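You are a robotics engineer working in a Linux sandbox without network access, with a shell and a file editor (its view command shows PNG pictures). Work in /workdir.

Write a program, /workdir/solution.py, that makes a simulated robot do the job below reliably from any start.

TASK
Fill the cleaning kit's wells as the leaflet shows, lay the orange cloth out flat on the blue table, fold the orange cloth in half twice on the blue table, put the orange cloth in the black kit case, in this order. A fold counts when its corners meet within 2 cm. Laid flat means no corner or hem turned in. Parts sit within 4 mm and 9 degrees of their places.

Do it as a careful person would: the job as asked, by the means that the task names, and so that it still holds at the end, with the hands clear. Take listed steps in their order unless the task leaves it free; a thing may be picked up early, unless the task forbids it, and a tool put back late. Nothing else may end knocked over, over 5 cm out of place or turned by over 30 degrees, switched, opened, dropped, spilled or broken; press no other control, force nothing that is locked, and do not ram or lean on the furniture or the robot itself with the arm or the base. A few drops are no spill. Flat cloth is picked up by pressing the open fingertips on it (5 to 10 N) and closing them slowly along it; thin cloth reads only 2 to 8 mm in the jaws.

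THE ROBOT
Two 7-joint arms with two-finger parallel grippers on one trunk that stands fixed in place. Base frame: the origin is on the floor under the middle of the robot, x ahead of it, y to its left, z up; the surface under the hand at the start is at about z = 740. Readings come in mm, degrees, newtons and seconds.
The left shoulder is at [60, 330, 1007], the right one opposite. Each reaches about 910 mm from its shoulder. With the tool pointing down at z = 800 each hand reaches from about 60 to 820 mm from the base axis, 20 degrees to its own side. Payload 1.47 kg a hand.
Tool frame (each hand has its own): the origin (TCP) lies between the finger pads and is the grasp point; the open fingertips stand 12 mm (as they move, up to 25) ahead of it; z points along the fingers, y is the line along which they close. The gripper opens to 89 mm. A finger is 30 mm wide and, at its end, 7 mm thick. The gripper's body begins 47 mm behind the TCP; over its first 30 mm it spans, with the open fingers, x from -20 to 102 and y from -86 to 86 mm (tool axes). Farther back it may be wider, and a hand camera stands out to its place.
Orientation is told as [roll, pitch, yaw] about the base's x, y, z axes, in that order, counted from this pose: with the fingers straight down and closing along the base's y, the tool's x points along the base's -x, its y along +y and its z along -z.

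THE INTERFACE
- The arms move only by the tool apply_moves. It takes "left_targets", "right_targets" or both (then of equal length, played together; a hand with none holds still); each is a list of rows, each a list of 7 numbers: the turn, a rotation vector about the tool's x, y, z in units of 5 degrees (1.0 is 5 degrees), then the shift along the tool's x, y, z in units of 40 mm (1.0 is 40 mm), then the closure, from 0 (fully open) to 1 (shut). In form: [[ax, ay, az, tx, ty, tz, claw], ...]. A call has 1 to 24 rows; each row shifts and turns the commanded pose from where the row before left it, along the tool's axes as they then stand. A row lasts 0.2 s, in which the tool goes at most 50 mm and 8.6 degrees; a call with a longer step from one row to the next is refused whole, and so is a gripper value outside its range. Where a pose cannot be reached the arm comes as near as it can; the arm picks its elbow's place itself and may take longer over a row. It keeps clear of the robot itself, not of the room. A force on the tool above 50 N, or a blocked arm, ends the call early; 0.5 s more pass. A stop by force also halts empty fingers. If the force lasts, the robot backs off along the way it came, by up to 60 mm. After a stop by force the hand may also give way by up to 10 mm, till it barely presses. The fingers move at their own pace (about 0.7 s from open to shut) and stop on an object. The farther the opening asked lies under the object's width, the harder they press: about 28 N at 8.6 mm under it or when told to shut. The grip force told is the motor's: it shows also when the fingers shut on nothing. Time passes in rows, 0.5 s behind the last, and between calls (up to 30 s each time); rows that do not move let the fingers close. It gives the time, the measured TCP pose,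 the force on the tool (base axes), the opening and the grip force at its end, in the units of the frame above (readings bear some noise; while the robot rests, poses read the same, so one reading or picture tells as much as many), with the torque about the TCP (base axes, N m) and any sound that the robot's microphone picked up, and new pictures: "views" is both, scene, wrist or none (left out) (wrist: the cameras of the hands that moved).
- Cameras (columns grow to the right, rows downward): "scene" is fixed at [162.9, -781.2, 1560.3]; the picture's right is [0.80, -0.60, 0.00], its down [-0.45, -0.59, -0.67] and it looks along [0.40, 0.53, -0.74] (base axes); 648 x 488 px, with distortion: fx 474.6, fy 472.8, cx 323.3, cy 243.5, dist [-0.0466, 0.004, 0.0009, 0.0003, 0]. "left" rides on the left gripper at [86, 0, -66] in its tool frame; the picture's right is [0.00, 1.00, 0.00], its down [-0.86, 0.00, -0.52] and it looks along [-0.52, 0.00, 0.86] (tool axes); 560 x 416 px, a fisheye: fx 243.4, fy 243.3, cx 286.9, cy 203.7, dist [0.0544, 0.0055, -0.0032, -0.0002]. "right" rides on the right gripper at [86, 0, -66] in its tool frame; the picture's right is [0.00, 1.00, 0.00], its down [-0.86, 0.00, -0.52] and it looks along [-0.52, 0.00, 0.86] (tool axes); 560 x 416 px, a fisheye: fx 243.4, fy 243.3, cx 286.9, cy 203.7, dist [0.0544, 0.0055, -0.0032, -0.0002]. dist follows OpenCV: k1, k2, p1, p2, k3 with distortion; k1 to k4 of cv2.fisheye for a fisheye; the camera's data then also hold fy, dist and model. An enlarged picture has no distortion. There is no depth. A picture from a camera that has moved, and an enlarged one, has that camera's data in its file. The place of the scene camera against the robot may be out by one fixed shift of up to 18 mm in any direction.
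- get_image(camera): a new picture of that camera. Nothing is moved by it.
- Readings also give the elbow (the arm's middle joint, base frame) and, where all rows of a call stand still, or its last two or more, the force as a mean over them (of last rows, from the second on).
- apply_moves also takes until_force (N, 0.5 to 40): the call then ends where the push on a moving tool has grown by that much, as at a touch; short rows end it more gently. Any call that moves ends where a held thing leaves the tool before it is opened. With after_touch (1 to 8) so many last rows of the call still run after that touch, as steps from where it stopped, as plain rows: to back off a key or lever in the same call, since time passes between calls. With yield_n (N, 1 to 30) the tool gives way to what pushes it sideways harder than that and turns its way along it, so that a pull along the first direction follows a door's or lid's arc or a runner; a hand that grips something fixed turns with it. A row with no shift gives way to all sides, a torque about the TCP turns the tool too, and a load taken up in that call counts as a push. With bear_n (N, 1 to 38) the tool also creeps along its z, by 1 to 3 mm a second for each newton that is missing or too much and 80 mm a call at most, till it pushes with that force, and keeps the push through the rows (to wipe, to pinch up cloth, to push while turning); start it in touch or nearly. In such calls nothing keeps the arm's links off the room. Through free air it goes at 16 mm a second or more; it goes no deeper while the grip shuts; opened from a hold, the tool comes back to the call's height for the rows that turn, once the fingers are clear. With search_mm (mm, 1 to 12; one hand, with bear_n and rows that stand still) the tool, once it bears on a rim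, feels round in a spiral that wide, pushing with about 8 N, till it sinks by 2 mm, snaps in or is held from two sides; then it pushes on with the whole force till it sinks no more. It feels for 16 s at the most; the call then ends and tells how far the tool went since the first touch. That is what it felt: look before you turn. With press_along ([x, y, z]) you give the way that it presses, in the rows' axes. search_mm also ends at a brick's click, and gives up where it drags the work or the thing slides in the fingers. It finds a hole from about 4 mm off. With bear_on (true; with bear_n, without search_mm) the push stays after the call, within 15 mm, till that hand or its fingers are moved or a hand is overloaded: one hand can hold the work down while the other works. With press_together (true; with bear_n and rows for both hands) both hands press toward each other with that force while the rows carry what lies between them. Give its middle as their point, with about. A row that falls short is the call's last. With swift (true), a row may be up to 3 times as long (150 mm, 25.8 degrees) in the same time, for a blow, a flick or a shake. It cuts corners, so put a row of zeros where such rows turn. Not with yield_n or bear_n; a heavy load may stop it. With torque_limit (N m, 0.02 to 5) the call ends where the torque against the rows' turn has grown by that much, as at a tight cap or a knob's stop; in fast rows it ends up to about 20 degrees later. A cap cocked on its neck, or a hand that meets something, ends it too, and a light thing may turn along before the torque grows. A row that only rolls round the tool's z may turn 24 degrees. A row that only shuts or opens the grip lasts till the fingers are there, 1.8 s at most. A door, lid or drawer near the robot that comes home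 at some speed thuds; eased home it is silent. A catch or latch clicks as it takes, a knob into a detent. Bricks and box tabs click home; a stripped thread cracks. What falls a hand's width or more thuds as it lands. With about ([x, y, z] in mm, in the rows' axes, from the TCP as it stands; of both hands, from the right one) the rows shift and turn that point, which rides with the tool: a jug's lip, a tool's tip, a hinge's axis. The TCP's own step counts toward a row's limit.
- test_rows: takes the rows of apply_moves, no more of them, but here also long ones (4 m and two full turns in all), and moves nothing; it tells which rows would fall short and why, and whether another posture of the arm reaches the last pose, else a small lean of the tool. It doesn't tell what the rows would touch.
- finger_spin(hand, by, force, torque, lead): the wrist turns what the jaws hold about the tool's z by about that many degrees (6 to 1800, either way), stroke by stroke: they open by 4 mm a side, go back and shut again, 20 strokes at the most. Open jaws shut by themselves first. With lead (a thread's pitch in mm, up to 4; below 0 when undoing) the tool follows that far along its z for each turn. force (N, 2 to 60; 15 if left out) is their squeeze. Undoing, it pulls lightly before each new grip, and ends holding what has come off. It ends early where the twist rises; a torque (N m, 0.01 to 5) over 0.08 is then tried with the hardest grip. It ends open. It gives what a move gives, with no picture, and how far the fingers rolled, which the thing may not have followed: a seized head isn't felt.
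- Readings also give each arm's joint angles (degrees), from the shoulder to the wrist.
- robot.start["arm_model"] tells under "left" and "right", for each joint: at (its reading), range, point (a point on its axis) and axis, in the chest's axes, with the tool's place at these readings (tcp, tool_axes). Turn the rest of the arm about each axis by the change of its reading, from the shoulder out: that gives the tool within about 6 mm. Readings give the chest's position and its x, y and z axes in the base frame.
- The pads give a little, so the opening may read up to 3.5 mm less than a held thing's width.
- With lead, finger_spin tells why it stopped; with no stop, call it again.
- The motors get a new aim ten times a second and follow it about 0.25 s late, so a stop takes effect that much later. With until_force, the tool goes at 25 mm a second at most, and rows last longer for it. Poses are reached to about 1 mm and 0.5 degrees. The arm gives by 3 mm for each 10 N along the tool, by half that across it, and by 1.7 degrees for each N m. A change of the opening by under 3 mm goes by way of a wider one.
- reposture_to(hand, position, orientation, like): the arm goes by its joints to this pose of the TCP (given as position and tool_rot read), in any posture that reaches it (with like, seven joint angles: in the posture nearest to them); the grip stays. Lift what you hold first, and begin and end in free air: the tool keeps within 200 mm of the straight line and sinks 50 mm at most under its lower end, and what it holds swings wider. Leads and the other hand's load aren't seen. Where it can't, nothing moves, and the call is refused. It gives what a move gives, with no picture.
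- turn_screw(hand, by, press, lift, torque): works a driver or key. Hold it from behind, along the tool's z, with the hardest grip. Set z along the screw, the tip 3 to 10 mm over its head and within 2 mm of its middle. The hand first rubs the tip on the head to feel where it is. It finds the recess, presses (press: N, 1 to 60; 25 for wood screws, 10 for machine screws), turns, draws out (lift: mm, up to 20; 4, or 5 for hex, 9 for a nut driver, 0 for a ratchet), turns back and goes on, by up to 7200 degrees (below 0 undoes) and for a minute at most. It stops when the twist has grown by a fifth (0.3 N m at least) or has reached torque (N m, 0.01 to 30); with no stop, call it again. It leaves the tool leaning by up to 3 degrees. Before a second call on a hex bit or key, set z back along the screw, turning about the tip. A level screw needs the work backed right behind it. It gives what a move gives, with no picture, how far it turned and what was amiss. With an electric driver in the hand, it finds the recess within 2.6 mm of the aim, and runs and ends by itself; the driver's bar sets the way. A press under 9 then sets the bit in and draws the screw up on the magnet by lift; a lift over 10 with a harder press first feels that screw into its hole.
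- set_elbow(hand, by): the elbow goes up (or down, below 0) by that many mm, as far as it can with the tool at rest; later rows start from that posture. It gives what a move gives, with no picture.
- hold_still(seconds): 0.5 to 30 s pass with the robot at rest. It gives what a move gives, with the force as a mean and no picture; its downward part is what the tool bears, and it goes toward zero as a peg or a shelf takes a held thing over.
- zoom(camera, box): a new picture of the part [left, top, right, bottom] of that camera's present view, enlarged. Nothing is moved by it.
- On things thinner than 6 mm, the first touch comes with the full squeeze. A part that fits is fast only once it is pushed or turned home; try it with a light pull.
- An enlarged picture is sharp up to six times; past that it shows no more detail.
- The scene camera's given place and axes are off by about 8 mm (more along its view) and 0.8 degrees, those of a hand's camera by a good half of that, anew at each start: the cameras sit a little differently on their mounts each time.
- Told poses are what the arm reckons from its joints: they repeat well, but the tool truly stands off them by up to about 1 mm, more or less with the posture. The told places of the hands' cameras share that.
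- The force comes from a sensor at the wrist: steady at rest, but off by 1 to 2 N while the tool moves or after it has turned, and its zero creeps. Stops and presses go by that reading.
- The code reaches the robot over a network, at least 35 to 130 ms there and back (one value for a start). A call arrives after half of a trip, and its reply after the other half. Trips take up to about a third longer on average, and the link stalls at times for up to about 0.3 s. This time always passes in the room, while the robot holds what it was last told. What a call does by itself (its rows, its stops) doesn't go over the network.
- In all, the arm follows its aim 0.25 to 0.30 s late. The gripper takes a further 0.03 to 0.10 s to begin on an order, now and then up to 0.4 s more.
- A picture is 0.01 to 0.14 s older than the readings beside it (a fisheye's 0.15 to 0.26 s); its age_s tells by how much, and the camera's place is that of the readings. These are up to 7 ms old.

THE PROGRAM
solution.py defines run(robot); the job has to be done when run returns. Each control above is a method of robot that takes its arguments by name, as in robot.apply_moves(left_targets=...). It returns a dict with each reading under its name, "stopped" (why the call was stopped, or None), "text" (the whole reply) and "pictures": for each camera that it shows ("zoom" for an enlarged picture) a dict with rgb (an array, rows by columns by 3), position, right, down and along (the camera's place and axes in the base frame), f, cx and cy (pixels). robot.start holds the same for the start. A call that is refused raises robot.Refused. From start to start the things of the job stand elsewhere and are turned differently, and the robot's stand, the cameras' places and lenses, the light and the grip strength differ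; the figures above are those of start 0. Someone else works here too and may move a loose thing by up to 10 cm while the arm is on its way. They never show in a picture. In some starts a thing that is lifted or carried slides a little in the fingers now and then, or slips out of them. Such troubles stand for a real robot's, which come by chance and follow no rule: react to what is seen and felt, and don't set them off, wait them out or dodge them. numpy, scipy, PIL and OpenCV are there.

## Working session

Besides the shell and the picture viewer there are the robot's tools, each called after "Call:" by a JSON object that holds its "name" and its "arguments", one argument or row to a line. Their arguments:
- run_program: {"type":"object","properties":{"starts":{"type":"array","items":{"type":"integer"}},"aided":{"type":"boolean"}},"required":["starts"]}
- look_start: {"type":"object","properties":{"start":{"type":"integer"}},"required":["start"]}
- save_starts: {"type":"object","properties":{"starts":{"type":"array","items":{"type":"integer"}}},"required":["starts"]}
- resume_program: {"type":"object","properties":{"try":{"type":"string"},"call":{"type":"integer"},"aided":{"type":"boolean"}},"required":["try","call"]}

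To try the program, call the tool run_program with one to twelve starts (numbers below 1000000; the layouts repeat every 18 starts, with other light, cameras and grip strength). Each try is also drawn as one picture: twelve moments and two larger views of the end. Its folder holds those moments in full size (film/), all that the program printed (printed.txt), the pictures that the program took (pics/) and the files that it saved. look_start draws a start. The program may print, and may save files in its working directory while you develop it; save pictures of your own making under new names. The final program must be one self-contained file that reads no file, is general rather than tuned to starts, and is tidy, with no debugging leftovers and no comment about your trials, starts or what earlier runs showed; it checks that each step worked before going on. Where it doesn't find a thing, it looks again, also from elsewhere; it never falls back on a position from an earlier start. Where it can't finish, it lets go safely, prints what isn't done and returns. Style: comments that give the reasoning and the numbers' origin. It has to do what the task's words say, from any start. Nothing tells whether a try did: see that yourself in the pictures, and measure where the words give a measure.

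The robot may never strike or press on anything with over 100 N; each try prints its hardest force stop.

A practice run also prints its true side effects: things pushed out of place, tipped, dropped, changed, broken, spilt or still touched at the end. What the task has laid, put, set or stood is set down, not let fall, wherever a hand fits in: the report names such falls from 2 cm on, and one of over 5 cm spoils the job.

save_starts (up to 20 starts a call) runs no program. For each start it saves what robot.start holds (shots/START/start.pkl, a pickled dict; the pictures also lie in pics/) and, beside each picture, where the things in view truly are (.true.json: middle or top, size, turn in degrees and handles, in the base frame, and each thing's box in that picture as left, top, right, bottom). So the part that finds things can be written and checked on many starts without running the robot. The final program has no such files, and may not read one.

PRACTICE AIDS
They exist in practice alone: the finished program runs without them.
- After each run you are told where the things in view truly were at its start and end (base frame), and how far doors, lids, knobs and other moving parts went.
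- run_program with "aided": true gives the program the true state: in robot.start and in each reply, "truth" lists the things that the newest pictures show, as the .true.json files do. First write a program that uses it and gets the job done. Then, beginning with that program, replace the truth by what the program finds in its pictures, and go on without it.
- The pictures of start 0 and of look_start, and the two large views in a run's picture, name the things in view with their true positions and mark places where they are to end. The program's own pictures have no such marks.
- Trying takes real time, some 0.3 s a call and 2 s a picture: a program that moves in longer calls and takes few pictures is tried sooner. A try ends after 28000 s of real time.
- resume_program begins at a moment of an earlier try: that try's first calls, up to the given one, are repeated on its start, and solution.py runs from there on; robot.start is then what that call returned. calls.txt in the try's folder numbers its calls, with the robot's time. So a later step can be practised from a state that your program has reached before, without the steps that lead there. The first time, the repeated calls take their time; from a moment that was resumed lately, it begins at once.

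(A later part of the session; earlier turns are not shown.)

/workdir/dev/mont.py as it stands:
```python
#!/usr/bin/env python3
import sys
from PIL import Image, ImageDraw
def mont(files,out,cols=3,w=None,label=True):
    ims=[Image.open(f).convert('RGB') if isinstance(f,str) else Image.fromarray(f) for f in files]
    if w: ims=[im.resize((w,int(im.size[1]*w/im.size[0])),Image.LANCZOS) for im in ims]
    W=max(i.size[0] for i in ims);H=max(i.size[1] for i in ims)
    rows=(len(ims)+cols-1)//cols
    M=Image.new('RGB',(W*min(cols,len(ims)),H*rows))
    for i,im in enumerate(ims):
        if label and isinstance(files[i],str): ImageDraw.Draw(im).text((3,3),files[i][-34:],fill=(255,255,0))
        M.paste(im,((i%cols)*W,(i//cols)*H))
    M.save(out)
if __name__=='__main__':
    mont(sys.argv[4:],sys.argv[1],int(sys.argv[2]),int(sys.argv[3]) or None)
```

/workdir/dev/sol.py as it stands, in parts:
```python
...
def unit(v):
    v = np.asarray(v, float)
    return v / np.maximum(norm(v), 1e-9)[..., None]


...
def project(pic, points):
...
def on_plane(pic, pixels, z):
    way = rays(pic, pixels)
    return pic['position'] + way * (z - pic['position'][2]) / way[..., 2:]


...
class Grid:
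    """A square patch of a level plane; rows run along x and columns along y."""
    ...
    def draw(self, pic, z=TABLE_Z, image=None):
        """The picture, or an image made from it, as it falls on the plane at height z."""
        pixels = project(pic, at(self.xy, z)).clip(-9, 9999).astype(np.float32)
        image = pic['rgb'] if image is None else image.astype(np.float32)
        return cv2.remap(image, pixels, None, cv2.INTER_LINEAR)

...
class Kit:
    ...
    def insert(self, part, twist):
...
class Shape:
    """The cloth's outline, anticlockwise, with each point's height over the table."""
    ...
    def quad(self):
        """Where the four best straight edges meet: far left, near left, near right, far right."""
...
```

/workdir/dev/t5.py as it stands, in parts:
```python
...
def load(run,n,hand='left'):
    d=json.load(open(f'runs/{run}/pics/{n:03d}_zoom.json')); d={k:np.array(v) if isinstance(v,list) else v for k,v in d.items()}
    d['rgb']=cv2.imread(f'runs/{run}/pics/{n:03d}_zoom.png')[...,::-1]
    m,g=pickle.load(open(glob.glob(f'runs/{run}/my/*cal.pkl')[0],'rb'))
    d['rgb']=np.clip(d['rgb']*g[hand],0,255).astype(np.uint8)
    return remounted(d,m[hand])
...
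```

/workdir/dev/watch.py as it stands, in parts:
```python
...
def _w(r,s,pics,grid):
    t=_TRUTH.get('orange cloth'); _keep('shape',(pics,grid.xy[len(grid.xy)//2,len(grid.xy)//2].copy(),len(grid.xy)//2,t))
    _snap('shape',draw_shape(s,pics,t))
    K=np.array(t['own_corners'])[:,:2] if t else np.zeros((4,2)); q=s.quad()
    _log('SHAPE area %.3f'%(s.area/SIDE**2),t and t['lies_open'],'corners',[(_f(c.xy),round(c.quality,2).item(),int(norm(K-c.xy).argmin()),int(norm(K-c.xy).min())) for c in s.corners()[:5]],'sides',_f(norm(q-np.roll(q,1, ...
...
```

```bash
cd /workdir && dev/S 034
```

```text
034/0 532s one@106: 0.62 | two@124: 0.98 l4,5,18,0 z10,1,6,11 | edge@146: 0.98 l-1,1,17,3 z1,2,1,3 | <the cloth did not follow the hand to the edge> | edge@174: 0.87 | <the cloth did not follow the hand to the edge> | edge@192: 0.76 | slide@211: 0.71 | two@223: 0.98 l-1,8,14,5 z1,2,1,1 | <the cloth did not follow the hand to the edge> | edge@245: 0.66 | slide@270: 0.79 | <miss> | !!the right hand fell short of its goal ¦
034/1 429s one@100: 0.60 | two@118: 1.00 l4,7,10,0 z1,1,1,15 | once@140: s297,149,298,148 0-1(0,-2,7) 3-2(1,3,1) | again@167: s151,145,150,148 3(-3,2,1) 0(-3,2,2) 1(-3,-1,7) MAX 8 | stow@194: s141,157,154,139 0(-1,-2,6) 3(-1,-3,8) 2(0,-8,9) MAX 12
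034/2 667s one@91: 0.59 | two@109: 0.97 l3,6,17,0 z1,1,1,12 | <the cloth did not follow the hand to the edge> | edge@131: 0.90 l1,11,13,20 z-42,1,1,13 | <the cloth did not follow the hand to the edge> | edge@149: 0.71 | slide@168: 0.66 | two@180: 0.96 l1,18,6,17 z1,1,3,16 | edge@202: 0.98 l20,1,16,4 z7,15,1,3 | edge@230: 0.98 l1,7,4,11 z1,1,4,13 | edge@258: 0.98 l11,1,8,3 z5,13,1,1 | slide@286: 0.95 l4,13,1,11 z5,13,1,1 | <the cloth did not follow the hand to the edge> | edge@297: 0.78 | slide@322: 0.64 | <the left hand fell short of its goal> | two@334: 0.65 | !!the cloth does not lie flat ¦
034/3 677s one@91: 0.60 | two@109: 0.98 l17,4,14,0 z1,1,6,6 | <the cloth did not follow the hand to the edge> | edge@131: 0.83 | slide@161: 0.76 | two@173: 0.98 l3,10,5,14 z1,1,5,15 | edge@195: 0.99 l21,1,14,1 z8,11,2,4 | edge@229: 0.99 l1,9,2,3 z1,1,3,5 | once@263: s295,148,300,150 0-3(-1,2,5) 1-2(-19,-13,14) | again@290: s148,150,151,146 1(-12,-27,3) 2(0,-4,5) 0(-3,-1,6) MAX 30 | stow@317: s152,161,120,138 0(1,-1,2) 1(10,-23,2) 3(2,-5,6) MAX 25
034/4 311s one@93: 0.74 | two@111: 1.00 l5,7,11,1 z1,1,7,9 | <the cloth did not follow the hand to the edge> | edge@133: 0.80 | slide@152: 0.71 | <miss> | !!the right hand fell short of its goal ¦
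034/5 470s one@94: 0.51 | slide@112: 0.52 | two@123: 1.00 l1,1,8,7 z14,9,5,1 | once@145: s300,148,302,149 0-3(11,-3,0) 1-2(-8,0,6) | again@172: s130,226,227,148 2(-67,124,2) 1(-67,119,5) 0(-5,18,7) MAX 141 | stow@205: s162,204,88,137 2(16,-36,0) 0(-74,4,12) 3(-75,46,17) MAX 124
034/7 632s <reel cleaner: stopped in row 7 (right hand): the held thing left the tool; the commanded pose is now the measu> | one@119: 0.67 | two@137: 1.00 l4,2,14,2 z1,1,8,10 | <the cloth did not follow the hand to the edge> | edge@159: 0.97 l2,5,17,12 z-23,1,8,11 | <the cloth did not follow the hand to the edge> | edge@177: 0.82 | slide@196: 0.88 l13,-1,0,14 z1,1,4,8 | <the cloth did not follow the hand to the edge> | edge@207: 0.85 | slide@226: 0.83 | two@238: 1.00 l1,14,7,12 z1,1,7,14 | <the cloth did not follow the hand to the edge> | edge@260: 0.88 l18,19,14,9 z-38,1,6,11 | <the cloth did not follow the hand to the edge> | edge@278: 0.71 | slide@297: 0.76 | two@308: 0.98 l12,7,20,7 z1,1,8,15 | <the cloth did not follow the hand to the edge> | edge@330: 0.88 l5,10,17,22 z1,1,-13,10 | <the cloth did not follow the hand to the edge> | !!the cloth does not lie flat ¦
034/8 488s one@94: 0.69 | two@112: 0.98 l4,3,17,4 z1,1,8,10 | <the cloth did not follow the hand to the edge> | edge@134: 0.89 l1,3,27,22 z-27,1,8,16 | <the cloth did not follow the hand to the edge> | edge@152: 0.80 | slide@171: 0.76 | two@183: 0.97 l18,5,21,4 z1,1,8,17 | <stopped in row 9 (left hand): the held thing left the tool; the commanded pose is now t> | edge@205: 0.95 l6,10,2,21 z1,1,-11,13 | <the cloth did not follow the hand to the edge> | edge@230: 0.79 | slide@248: 0.74 | <the left hand fell short of its goal> | !!the right hand fell short of its goal ¦
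034/9 617s one@91: 0.77 | two@109: 1.00 l4,7,20,0 z1,1,6,12 | <the cloth did not follow the hand to the edge> | edge@131: 0.77 | slide@150: 0.70 | two@162: 1.01 l1,14,7,20 z1,1,7,17 | <the cloth did not follow the hand to the edge> | edge@184: 0.85 | <the cloth did not follow the hand to the edge> | edge@202: 0.74 | slide@221: 0.80 | <miss> | two@233: 0.22 | <miss> | one@251: 0.23 | one@263: 0.44 | slide@281: 0.43 | two@293: 0.78 | !!the cloth does not lie flat ¦
034/11 674s <reel cleaner: the case is no longer where it was seen> | one@121: 0.85 | <the cloth did not follow the hand to the edge> | edge@139: 0.97 l15,-3,11,0 z-18,1,1,14 | edge@157: 1.00 l4,15,1,3 z16,13,1,1 | <the cloth did not follow the hand to the edge> | edge@185: 0.93 l14,19,16,-1 z16,13,-29,1 | slide@203: 0.80 | two@215: 1.00 l15,2,21,4 z14,13,4,1 | <the cloth did not follow the hand to the edge> | edge@237: 0.82 | slide@255: 0.77 | <stopped in row 23 (left hand): the arm was blocked (hand on the other arm); the command> | two@267: 0.77 | slide@276: 0.67 | two@288: 1.00 l4,19,5,13 z11,13,1,1 | <the cloth did not follow the hand to the edge> | edge@310: 0.85 | <the cloth did not follow the hand to the edge> | edge@329: 0.65 | !!the cloth does not lie flat ¦
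034/12 673s <solvent bottle: it is no longer where it was seen> | <solvent bottle: stopped in row 5 (right hand): the held thing left the tool; the commanded pose is now the mea> | <solvent bottle: it is no longer where it was seen> | <solvent bottle: it is no longer where it was seen> | <solvent bottle: it is no longer where it was seen> | one@154: 0.51 | slide@172: 0.47 | two@184: 0.45 | two@206: 0.96 l2,8,16,2 z1,4,7,1 | edge@228: 0.97 l3,2,2,3 z1,1,1,5 | once@256: s291,145,296,146 0-3(1,-4,2) 1-2(0,2,6) | again@283: s146,142,148,146 0(3,1,2) 1(2,-1,4) 2(1,-1,11) MAX 11 | stow@310: s144,134,146,142 1(-3,-3,2) 0(-3,-4,4) 3(1,-8,5) MAX 9
034/17 631s one@91: 0.74 | slide@109: 0.74 | two@120: 0.99 l1,21,4,13 z1,1,6,18 | <the cloth did not follow the hand to the edge> | edge@142: 0.81 | slide@161: 0.73 | two@173: 0.98 l21,8,11,1 z1,1,6,12 | edge@195: 1.00 l4,21,2,2 z8,14,1,1 | <the cloth did not follow the hand to the edge> | edge@223: 0.82 | slide@241: 0.74 | <the left hand fell short of its goal> | two@253: 0.74 | slide@262: 0.73 | two@274: 0.98 l2,8,7,20 z4,14,1,1 | <the cloth did not follow the hand to the edge> | edge@296: 0.79 | !!the cloth does not lie flat ¦
```

```bash
cd /workdir; ls runs/034_start4/my/; dev/C 034_start4 'slide' 260 | head -8;  dev/C 034_start0 'slide' 260 | head -8; dev/C 034_start9 'slide' 260 | head -8; python3 dev/mont.py pics/a.png 3 520 runs/034_start4/my/133_shape.jpg runs/034_start4/my/14*_shape.jpg runs/034_start9/my/131_shape.jpg runs/034_start9/my/14*_shape.jpg runs/034_start8/my/134_shape.jpg runs/034_start8/my/14*_shape.jpg
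```

```text
017_cal.pkl
086_ctx.pkl
093_shape.jpg
093_shape.pkl
111_shape.jpg
111_shape.pkl
133_shape.jpg
133_shape.pkl
145_shape.jpg
145_shape.pkl
152_shape.jpg
152_shape.pkl
164_shape.jpg
164_shape.pkl
STEP slide 133
134 236.6 overhang>slide>travel l[469,140,793][0,0,66] g88.4 
135 237.8 lay_by_edge>overhang>slide l[469,140,764][0,0,66] g88.4 
136 240.5 overhang>slide>grip l[468,140,754][0,0,66] g88.4 
137 245.9 lay_by_edge>overhang>slide l[436,191,754][0,0,161] g88.9 ([276,91,740,396,355,741,601,302,747,524,24,749],0.82)
138 250.8 lay_by_edge>overhang>slide l[407,236,754][0,0,-115] g88.9 ([483,63,741,261,220,708,325,414,747,585,292,749],0.8)
139 252.0 lay_by_edge>overhang>slide l[407,237,812][0,0,-115] g88.4 ([483,62,741,263,217,705,325,414,747,585,292,749],0.81)
STEP slide 152
STEP slide 146
147 241.5 overhang>slide>travel l[516,120,793][0,0,110] g88.9 
148 242.8 lay_by_edge>overhang>slide l[515,121,764][0,0,110] g88.9 
149 245.4 overhang>slide>grip l[516,120,753][0,0,110] g89.2 ([375,267,750,664,266,741,663,-30,746,379,-13,752],1.0)
150 250.6 lay_by_edge>overhang>slide l[456,209,753][0,0,-159] g89.2 ([307,80,724,325,366,740,615,342,746,576,64,755],0.96)
151 251.8 lay_by_edge>overhang>slide l[455,210,811][0,0,-159] g88.9 ([308,79,722,323,366,739,614,344,746,576,64,755],0.97)
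STEP slide 174
175 310.1 overhang>slide>travel l[509,215,792][0,0,122] g88.9 
STEP slide 131
132 234.0 overhang>slide>travel l[416,226,792][0,0,-106] g88.8 
133 235.3 lay_by_edge>overhang>slide l[416,227,764][0,0,-107] g88.8 
134 238.0 overhang>slide>grip l[416,226,754][0,0,-107] g89.2 
135 243.4 lay_by_edge>overhang>slide l[383,245,754][0,0,158] g88.8 ([484,412,741,536,127,741,367,68,743,230,303,753],0.81)
136 248.3 lay_by_edge>overhang>slide l[353,262,754][0,0,74] g89.2 ([537,196,741,269,92,741,189,249,710,368,413,755],0.76)
137 249.6 lay_by_edge>overhang>slide l[353,261,812][0,0,74] g88.8 ([538,196,741,269,91,741,195,255,697,369,417,751],0.77)
STEP slide 150
```

View /workdir/pics/a.png

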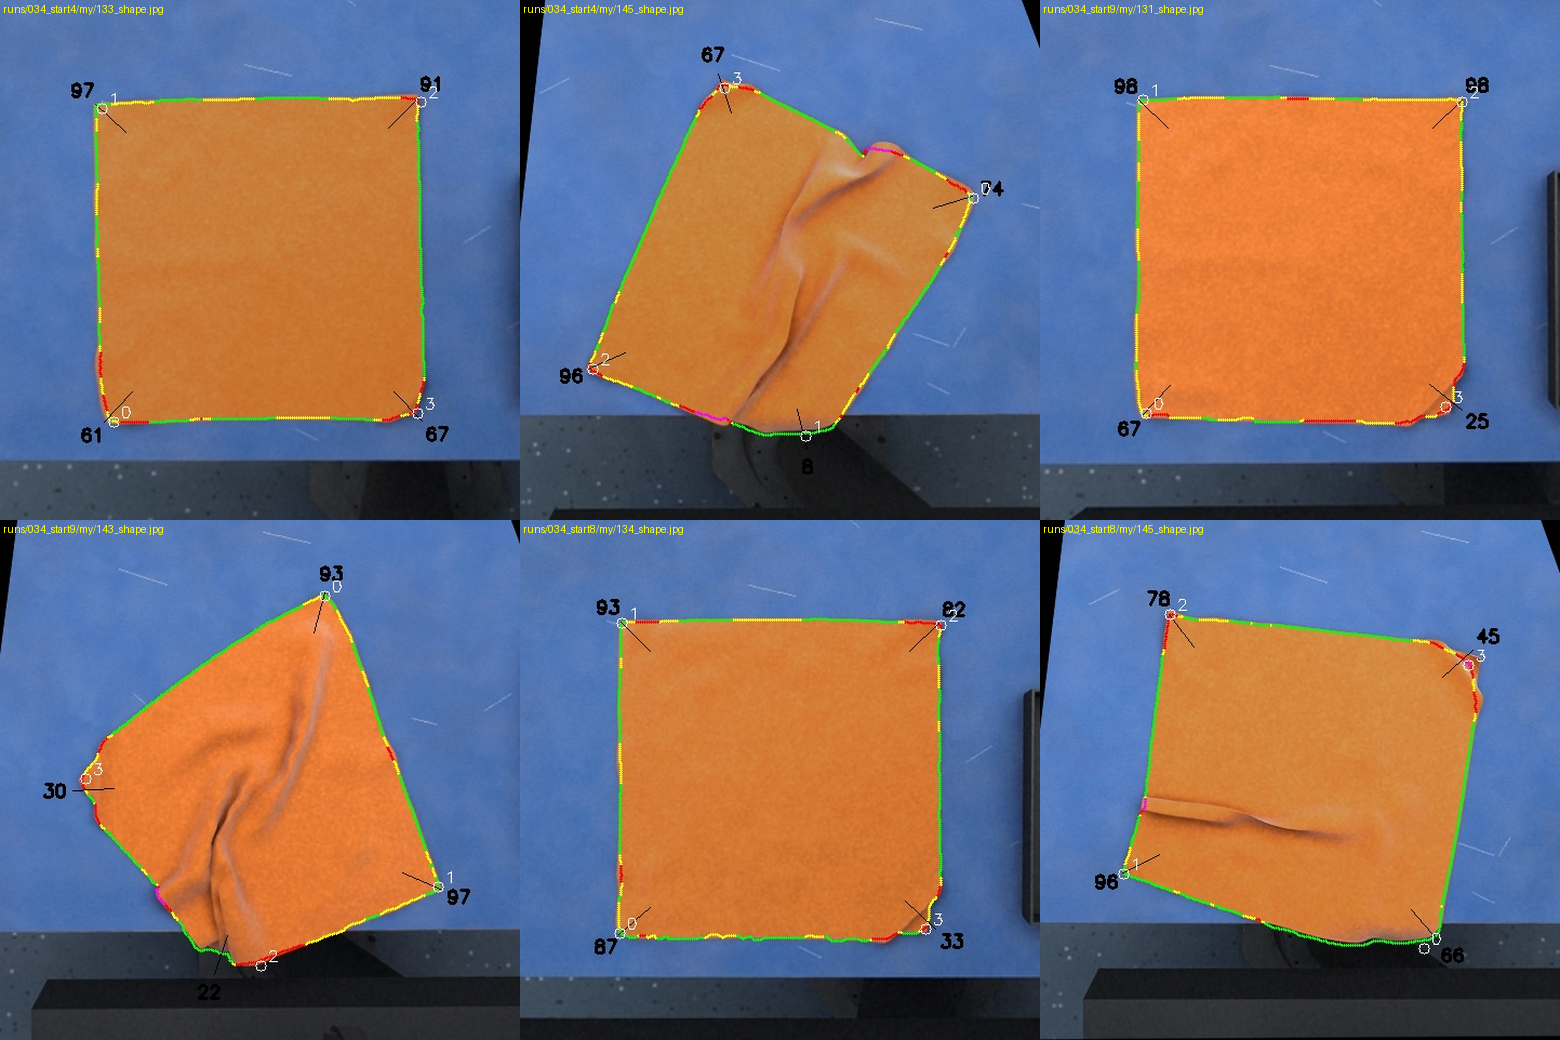

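```bash
cd /workdir && cat > dev/tip.py <<'E'
# tip.py run:call:cornerindex ... -> close-ups of quad corners from the three views
import sys,pickle; sys.path.insert(0,'dev')
from sol import *
rows=[]
for a in sys.argv[1:]:
    run,call,i=a.split(':'); pics,c,half,t=pickle.load(open(f'runs/{run.replace("/","_start")}/my/{int(call):03d}_shape.pkl','rb'))
    s=Shape(pics,Grid(c,half)); q=s.quad()[int(i)]; g=Grid(q+unit(s.middle-q)*25,45,0.45); row=[]
    for p in pics:
        im=np.ascontiguousarray(g.draw(p)[::-1,::-1]); f=im.astype(float); im=np.clip(f+2.0*(cv2.GaussianBlur(f,(0,0),1.5)-cv2.GaussianBlur(f,(0,0),12)),0,255).astype(np.uint8)
        px=lambda xy:tuple(int(v) for v in (len(g.xy)-1-(np.array(xy[:2])-g.origin)/g.cell)[::-1])
        cv2.circle(im,px(q),3,(0,255,0),1)
        if t:
            for k in t['own_corners']: cv2.circle(im,px(on_plane(p,project(p,k),740)),3,(255,255,255),1)
        row.append(im)
    cv2.putText(row[0],a,(2,12),0,.45,(0,0,0),1); rows.append(np.hstack(row))
if len(rows)%2: rows.append(rows[-1]*0)
cv2.imwrite('pics/a.png',np.vstack([np.hstack(rows[i:i+2]) for i in range(0,len(rows),2)])[...,::-1])
E
python3 dev/tip.py 034/9:131:2 034/8:134:2 034/2:131:2 034/0:146:2 034/3:131:2 034/3:131:0 034/17:142:1 034/17:142:3; dev/C 034_start9 'release|lay_by_two' 330 | sed -n '6,17p'; dev/C 034_start2 'overhang>slide l' 200 | sed -n '5,16p'
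```

```text
STEP lay_by_two 109
110 188.0 lay_by_two>pinch>travel l[362,420,794][0,0,-129] g55.2 r[425,145,794][0,0,155] g54.4 
111 189.3 lay_flat>lay_by_two>pinch l[362,420,774][0,0,-129] g55.2 r[424,146,774][0,0,156] g54.4 
112 191.5 lay_by_two>pinch>grip l[362,420,763][0,0,-129] g55.6 r[425,147,762][-1,0,156] g54.8 ([356,424,741,595,499,741,516,324,741,424,142,755],0.77)
113 194.6 lay_flat>lay_by_two>pinch l[384,404,766][0,0,-129] g2.3 r[437,171,766][0,0,156] g2.7 ([383,403,741,596,499,741,516,322,741,436,172,756],0.74)
114 195.5 lay_by_two>pinch>grip l[384,404,766][0,0,-129] g2.3 r[437,171,766][0,0,156] g2.7 
115 197.1 lay_flat>lay_by_two>carry l[383,402,903][0,0,-129] g2.3 r[437,171,900][0,0,156] g2.7 ([382,401,878,572,474,741,489,302,741,436,172,890],0.63)
116 200.6 lay_flat>lay_by_two>carry l[439,358,1080][0,-35,-90] g2.1 r[439,102,1080][0,-35,90] g2.7 ([440,342,1061,430,359,792,428,78,795,439,108,1074],0.12)
117 202.2 lay_flat>lay_by_two l[439,372,1080][0,-35,-90] g2.1 r[440,88,1081][0,-35,90] g2.7 ['stopped in row 5 (left hand): touch'] ([440,355,1062,423,354,790,419,76,795,440,94,1075],0.08)
118 204.9 lay_flat>lay_by_two>carry l[614,369,1069][0,-35,-90] g2.1 r[613,93,1071][0,-35,90] g2.7 ([615,352,1052,588,357,779,597,73,785,613,99,1065],0.11)
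119 210.3 lay_flat>lay_by_two>carry l[297,353,776][0,0,-135] g2.1 r[297,104,774][0,0,135] g2.7 ([294,350,752,564,371,741,562,76,746,296,106,766],0.98)
120 212.1 lay_flat>lay_by_two>release l[280,369,776][0,0,-135] g45.6 r[282,87,774][0,0,135] g45.6 ([285,350,753,564,371,741,562,76,746,285,96,757],0.99)
```

View /workdir/pics/a.png

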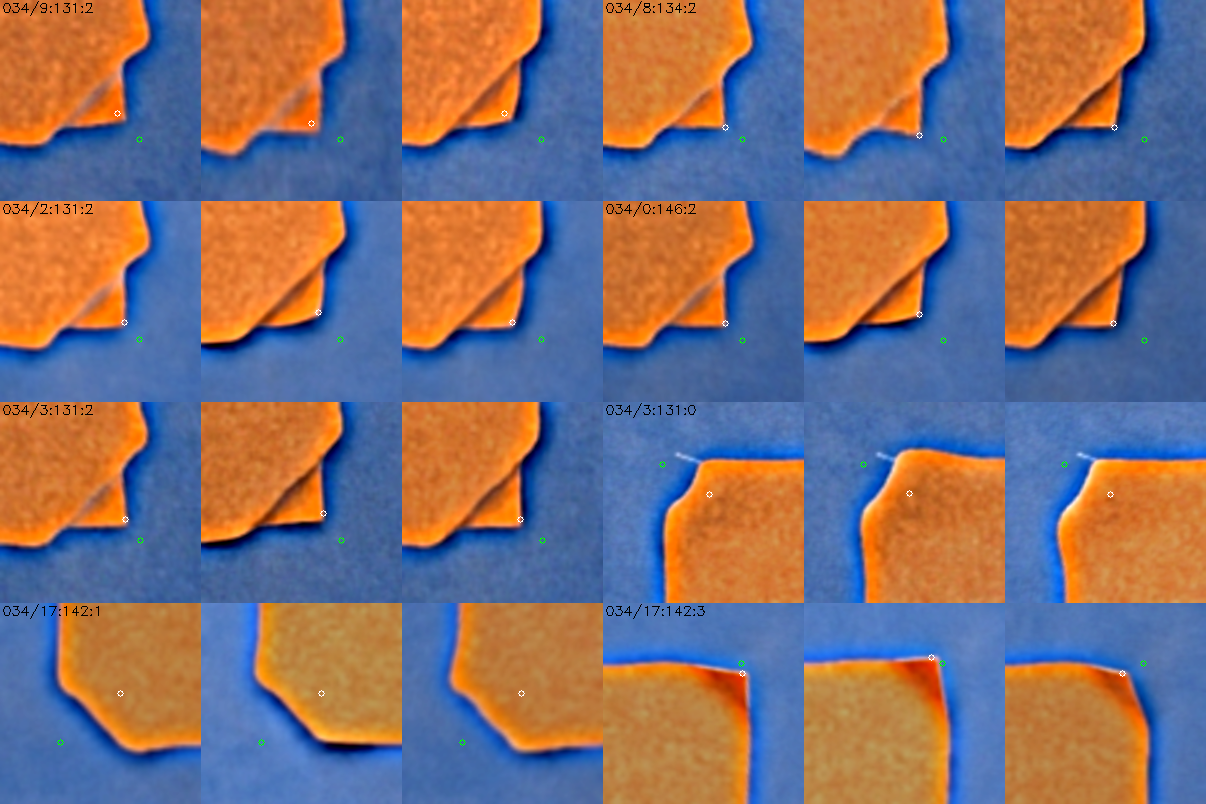

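```bash
cd /workdir; grep -n "STEP fold_again" -A32 runs/034_start5/log.txt | grep -v "views\|shot\|park" | sed -E 's/\|(solv|swab|reel|black)[^|]*//g; s/, /,/g; s/corners.*sides//' | cut -c1-300 | tail -16; python3 dev/mont.py pics/a.png 3 450 runs/034_start5/my/172_shape.jpg runs/034_start5/my/18*_shape.jpg runs/034_start5/my/205_shape.jpg
```

```text
157-177 334.1 fold>overhang>slide  l[452,279,812][0,0,-150] g88.7 F[0,-1,0]   |orange ([313,360,729,597,342,750,597,350,744,308,350,729],0.5)
164-SHAPE area 0.495 0.5  [147,290,149,298] lack [4,2,6,2] K [313,360,729,597,342,750,597,350,744,308,350,729]
165-EDGE 329.3
166-190 353.2 take_corners>take>travel  l[301,373,825][45,0,-180] g55.9 F[0,0,0] r[300,191,823][-45,0,-180] g55.9 F[0,0,0]  
167-191 357.2 fold>take_corners>take  l[310,336,761][45,0,-180] g55.9 F[0,0,0] r[311,229,760][-45,0,180] g55.9 F[0,0,0]   |orange ([308,360,747,597,342,750,597,350,744,306,349,736],0.5)
168-192 359.9 fold>take_corners>take  l[310,349,758][45,0,180] g2.7 F[-1,-4,1] r[310,218,763][-46,0,-180] g2.7 F[0,5,2]   |orange ([306,352,763,596,343,750,596,351,744,304,344,753],0.5)
169-193 360.7 take_corners>take>grip  l[310,349,758][46,0,180] g2.7 F[-1,-5,1] r[310,218,763][-46,0,-180] g2.7 F[-1,5,2]  
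170-194 366.2 fold>carry  l[521,342,846][-36,-50,-47] g2.4 F[0,-10,0] r[518,209,844][36,-50,47] g2.4 F[0,10,0]   |orange ([521,347,848,595,342,750,596,351,745,524,332,847],0.26)
171-195 369.3 fold>carry  l[592,338,772][-45,-4,-4] g2.4 F[1,-8,0] r[588,208,770][45,-4,4] g2.4 F[0,7,0]   |orange ([591,343,775,594,343,745,595,352,742,601,332,767],0.24)
172-196 371.2 fold>withdraw>grip  l[593,337,772][-45,-4,-4] g14.5 F[1,-1,1] r[588,209,771][45,-4,4] g14.5 F[0,1,1]   |orange ([583,339,773,594,348,742,594,353,741,603,331,769],0.24)
173-197 374.2 fold>withdraw  l[592,384,862][-44,-4,-3] g14.5 F[1,0,0] r[591,163,859][44,-3,3] g14.5 F[0,1,0]   |orange ([653,256,749,595,345,746,595,350,742,657,234,746],0.28)
179-SHAPE area 0.323 0.34  [130,226,227,148] lack [-2,60,4,5] K [657,244,748,595,345,746,595,350,743,662,226,741]
180-EDGE 329.3
181-STEP stow 205
182-STEP slide 205
183-206 394.0 overhang>slide>travel  l[559,231,792][0,0,-118] g88.4 F[0,0,0]  
```

View /workdir/pics/a.png

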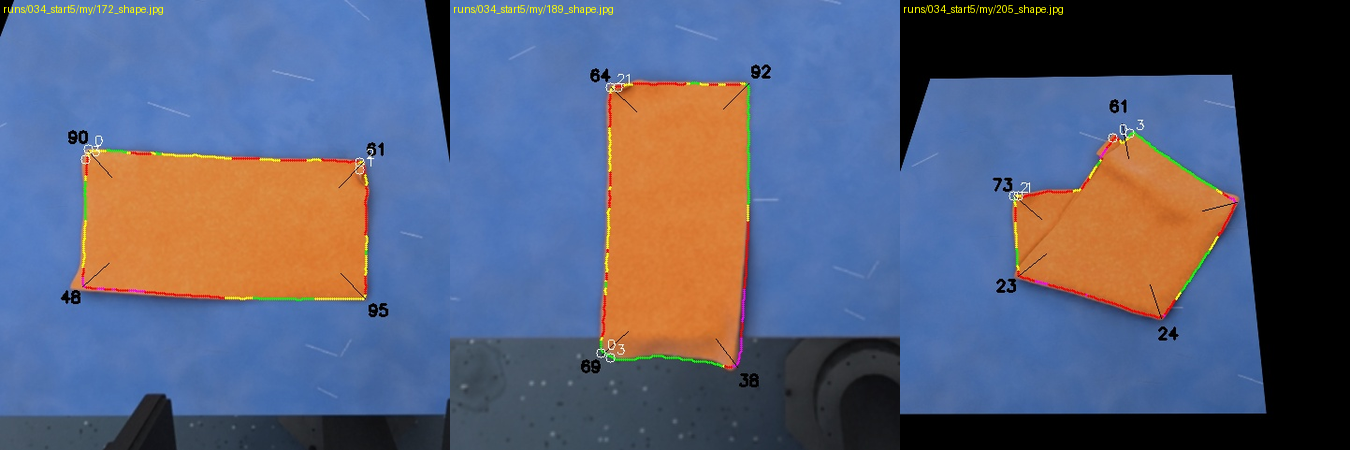

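```bash
cd /workdir && F='s/\|(solv|swab|reel|black)[^|]*//g; s/, /,/g; s/sides.*//; s/ F\[[^]]*\]//g; s/ +/ /g'; for s in 4 0 8; do grep -v "views\|shot" runs/034_start$s/log.txt | sed -E "$F" | tail -13 | grep -v "EDGE\|END\|CRASH\|STEP\|grip" | cut -c1-420; echo; done; grep -h "reel cleaner: stopped\|solvent bottle: stopped" -B3 -A2 runs/034_start7/log.txt runs/034_start12/log.txt | sed -E 's/, /,/g; s/ +/ /g' | cut -c1-260
```

```text
165 299.1 lay_by_two>pinch>travel l[676,125,795][0,0,96] g54.9 r[454,288,794][-3,-8,78] g55.1 
166 300.3 lay_flat>lay_by_two>pinch l[676,124,773][0,0,96] g54.9 r[455,288,774][-3,-8,78] g55.1 
168 305.6 lay_flat>lay_by_two>pinch {'bear_n': np.float64(8.802141097465451)} l[650,121,766][0,0,96] g2.1 r[480,287,768][-4,-11,79] g0.0 |orange ([650,117,741,508,-43,741,334,66,747,455,280,749],0.71)
PRINT laying the cloth flat: the cloth is not in the fingers
170 307.3 lay_flat>drop l[650,121,766][0,0,96] g2.1 
172 310.7 look>park>travel r[482,285,831][-5,-12,79] g46.0 ['right hand out of reach,approached as far as the arm can: row 3 (row 3: the arm would meet the other arm; short by 35.0 mm and 0.0 degrees)'] |orange ([666,117,741,508,-44,741,334,67,747,452,280,748],0.7)

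SHAPE area 0.789 0.81 corners [([752,119],0.97,0,0),([555,337],0.96,1,2),([373,120],0.69,2,0),([555,-22],0.63,3,16),([373,155],0.01,2,35)] 
283 520.7 lay_by_two>pinch>travel l[739,121,792][-4,1,84] g54.9 r[556,320,785][-18,-39,80] g54.9 
284 521.9 lay_flat>lay_by_two>pinch l[740,120,774][-4,1,84] g54.9 r[555,323,773][-18,-40,80] g54.9 
286 527.1 lay_flat>lay_by_two>pinch {'bear_n': np.float64(6.740855901898608)} l[716,122,766][-4,1,84] g0.0 r[583,314,768][-18,-40,80] g0.0 |orange ([741,120,741,595,322,740,369,143,741,556,-8,741],0.8)
PRINT laying the cloth flat: the cloth is not in the fingers
289 531.7 look>park>travel r[582,313,868][-18,-40,80] g46.0 ['right hand out of reach,approached as far as the arm can: row 4 (row 4: the arm would meet the other arm; short by 40.0 mm and 3.0 degrees)'] 

252 463.4 lay_flat>slide {'bear_n': np.float64(4.795414526209736)} l[429,163,754][0,0,-166] g89.2 |orange ([231,171,741,456,295,741,611,230,742,455,-7,755],0.8)
253 465.9 lay_flat>slide {'bear_n': np.float64(4.795414526209736)} l[456,130,754][0,0,-131] g88.8 |orange ([276,70,741,407,255,741,574,282,742,554,-3,755],0.75)
254 467.1 lay_flat>slide l[456,131,813][0,0,-131] g88.8 |orange ([276,69,741,407,255,741,575,282,742,554,-3,755],0.76)
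SHAPE area 0.738 0.76 corners [([574,283],0.94,2,1),([277,69],0.91,0,0),([560,-4],0.6,3,5),([389,278],0.25,1,29)] 
261 481.4 lay_by_two>pinch>travel l[481,9,984][9,0,-115] g72.0 r[494,-55,941][-10,11,-154] g50.4 ['right hand out of reach,approached as far as the arm can: row 18 (row 18: the arm would meet the other arm; short by 7.0 mm and 2.0 degrees)'] 
262 482.8 lay_by_two>pinch>travel l[481,10,984][9,0,-115] g64.8 r[494,-55,941][-10,11,-154] g52.0 ['left hand out of reach,approached as far as the arm can: row 1 (row 1: the arm would meet the other arm; short by 9.0 mm and 4.0 degrees)','right hand out of reach,approached as far as the arm can: row 1 (row 1: the arm would meet the other arm; short by 21.0 mm and 7.0 degrees)'] 
PRINT laying the cloth flat: the left hand fell short of its goal
264 488.3 look>park>travel r[387,-361,1044][-3,4,90] g54.8 

83 117.9 fill>pick r[659,-322,907][0,0,-154] g28.1 F[0,0,-1] |reel c ([660,-322,880],-153.0,1)
84 121.5 fill>insert r[378,-308,908][0,0,90] g28.1 F[0,0,0][-0.01,0.05,-0.02] |reel c ([378,-309,881],90.0,1)
86 124.0 fill>insert r[387,-394,864][-1,0,90] g0.0 F[0,0,0][-0.02,0.02,-0.02] ['stopped in row 7 (right hand): the held thing left the tool'] |reel c ([381,-363,804],90.0,2)
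PRINT reel cleaner: stopped in row 7 (right hand): the held thing left the tool; the commanded pose is now the measured one
87 127.6 survey>views>travel r[490,-301,1106][0,13,-180] g88.8 F[0,0,0] |reel c ([381,-361,804],90.0,0)
89 129.8 survey>views>travel r[343,-180,1091][0,27,180] g88.8 F[0,0,0] 
--
37 56.6 fill>pick {'until_force': 6} r[792,-397,800][-4,8,149] g51.5 F[0,0,0] 
38 57.9 fill>pick>grip r[792,-397,801][-4,8,149] g33.6 F[0,0,0] |solven ([793,-397,784],-179.0,2)
39 59.9 fill>pick r[794,-397,908][-5,11,149] g0.0 F[0,0,0] ['stopped in row 5 (right hand): the held thing left the tool'] |solven ([796,-387,784],-178.0,0)
PRINT solvent bottle: stopped in row 5 (right hand): the held thing left the tool; the commanded pose is now the measured one
40 63.2 survey>views>travel r[490,-300,1105][0,13,180] g88.8 F[0,-1,0] 
42 65.4 survey>views>travel r[342,-180,1091][0,27,-180] g88.8 F[-1,0,0] 
```

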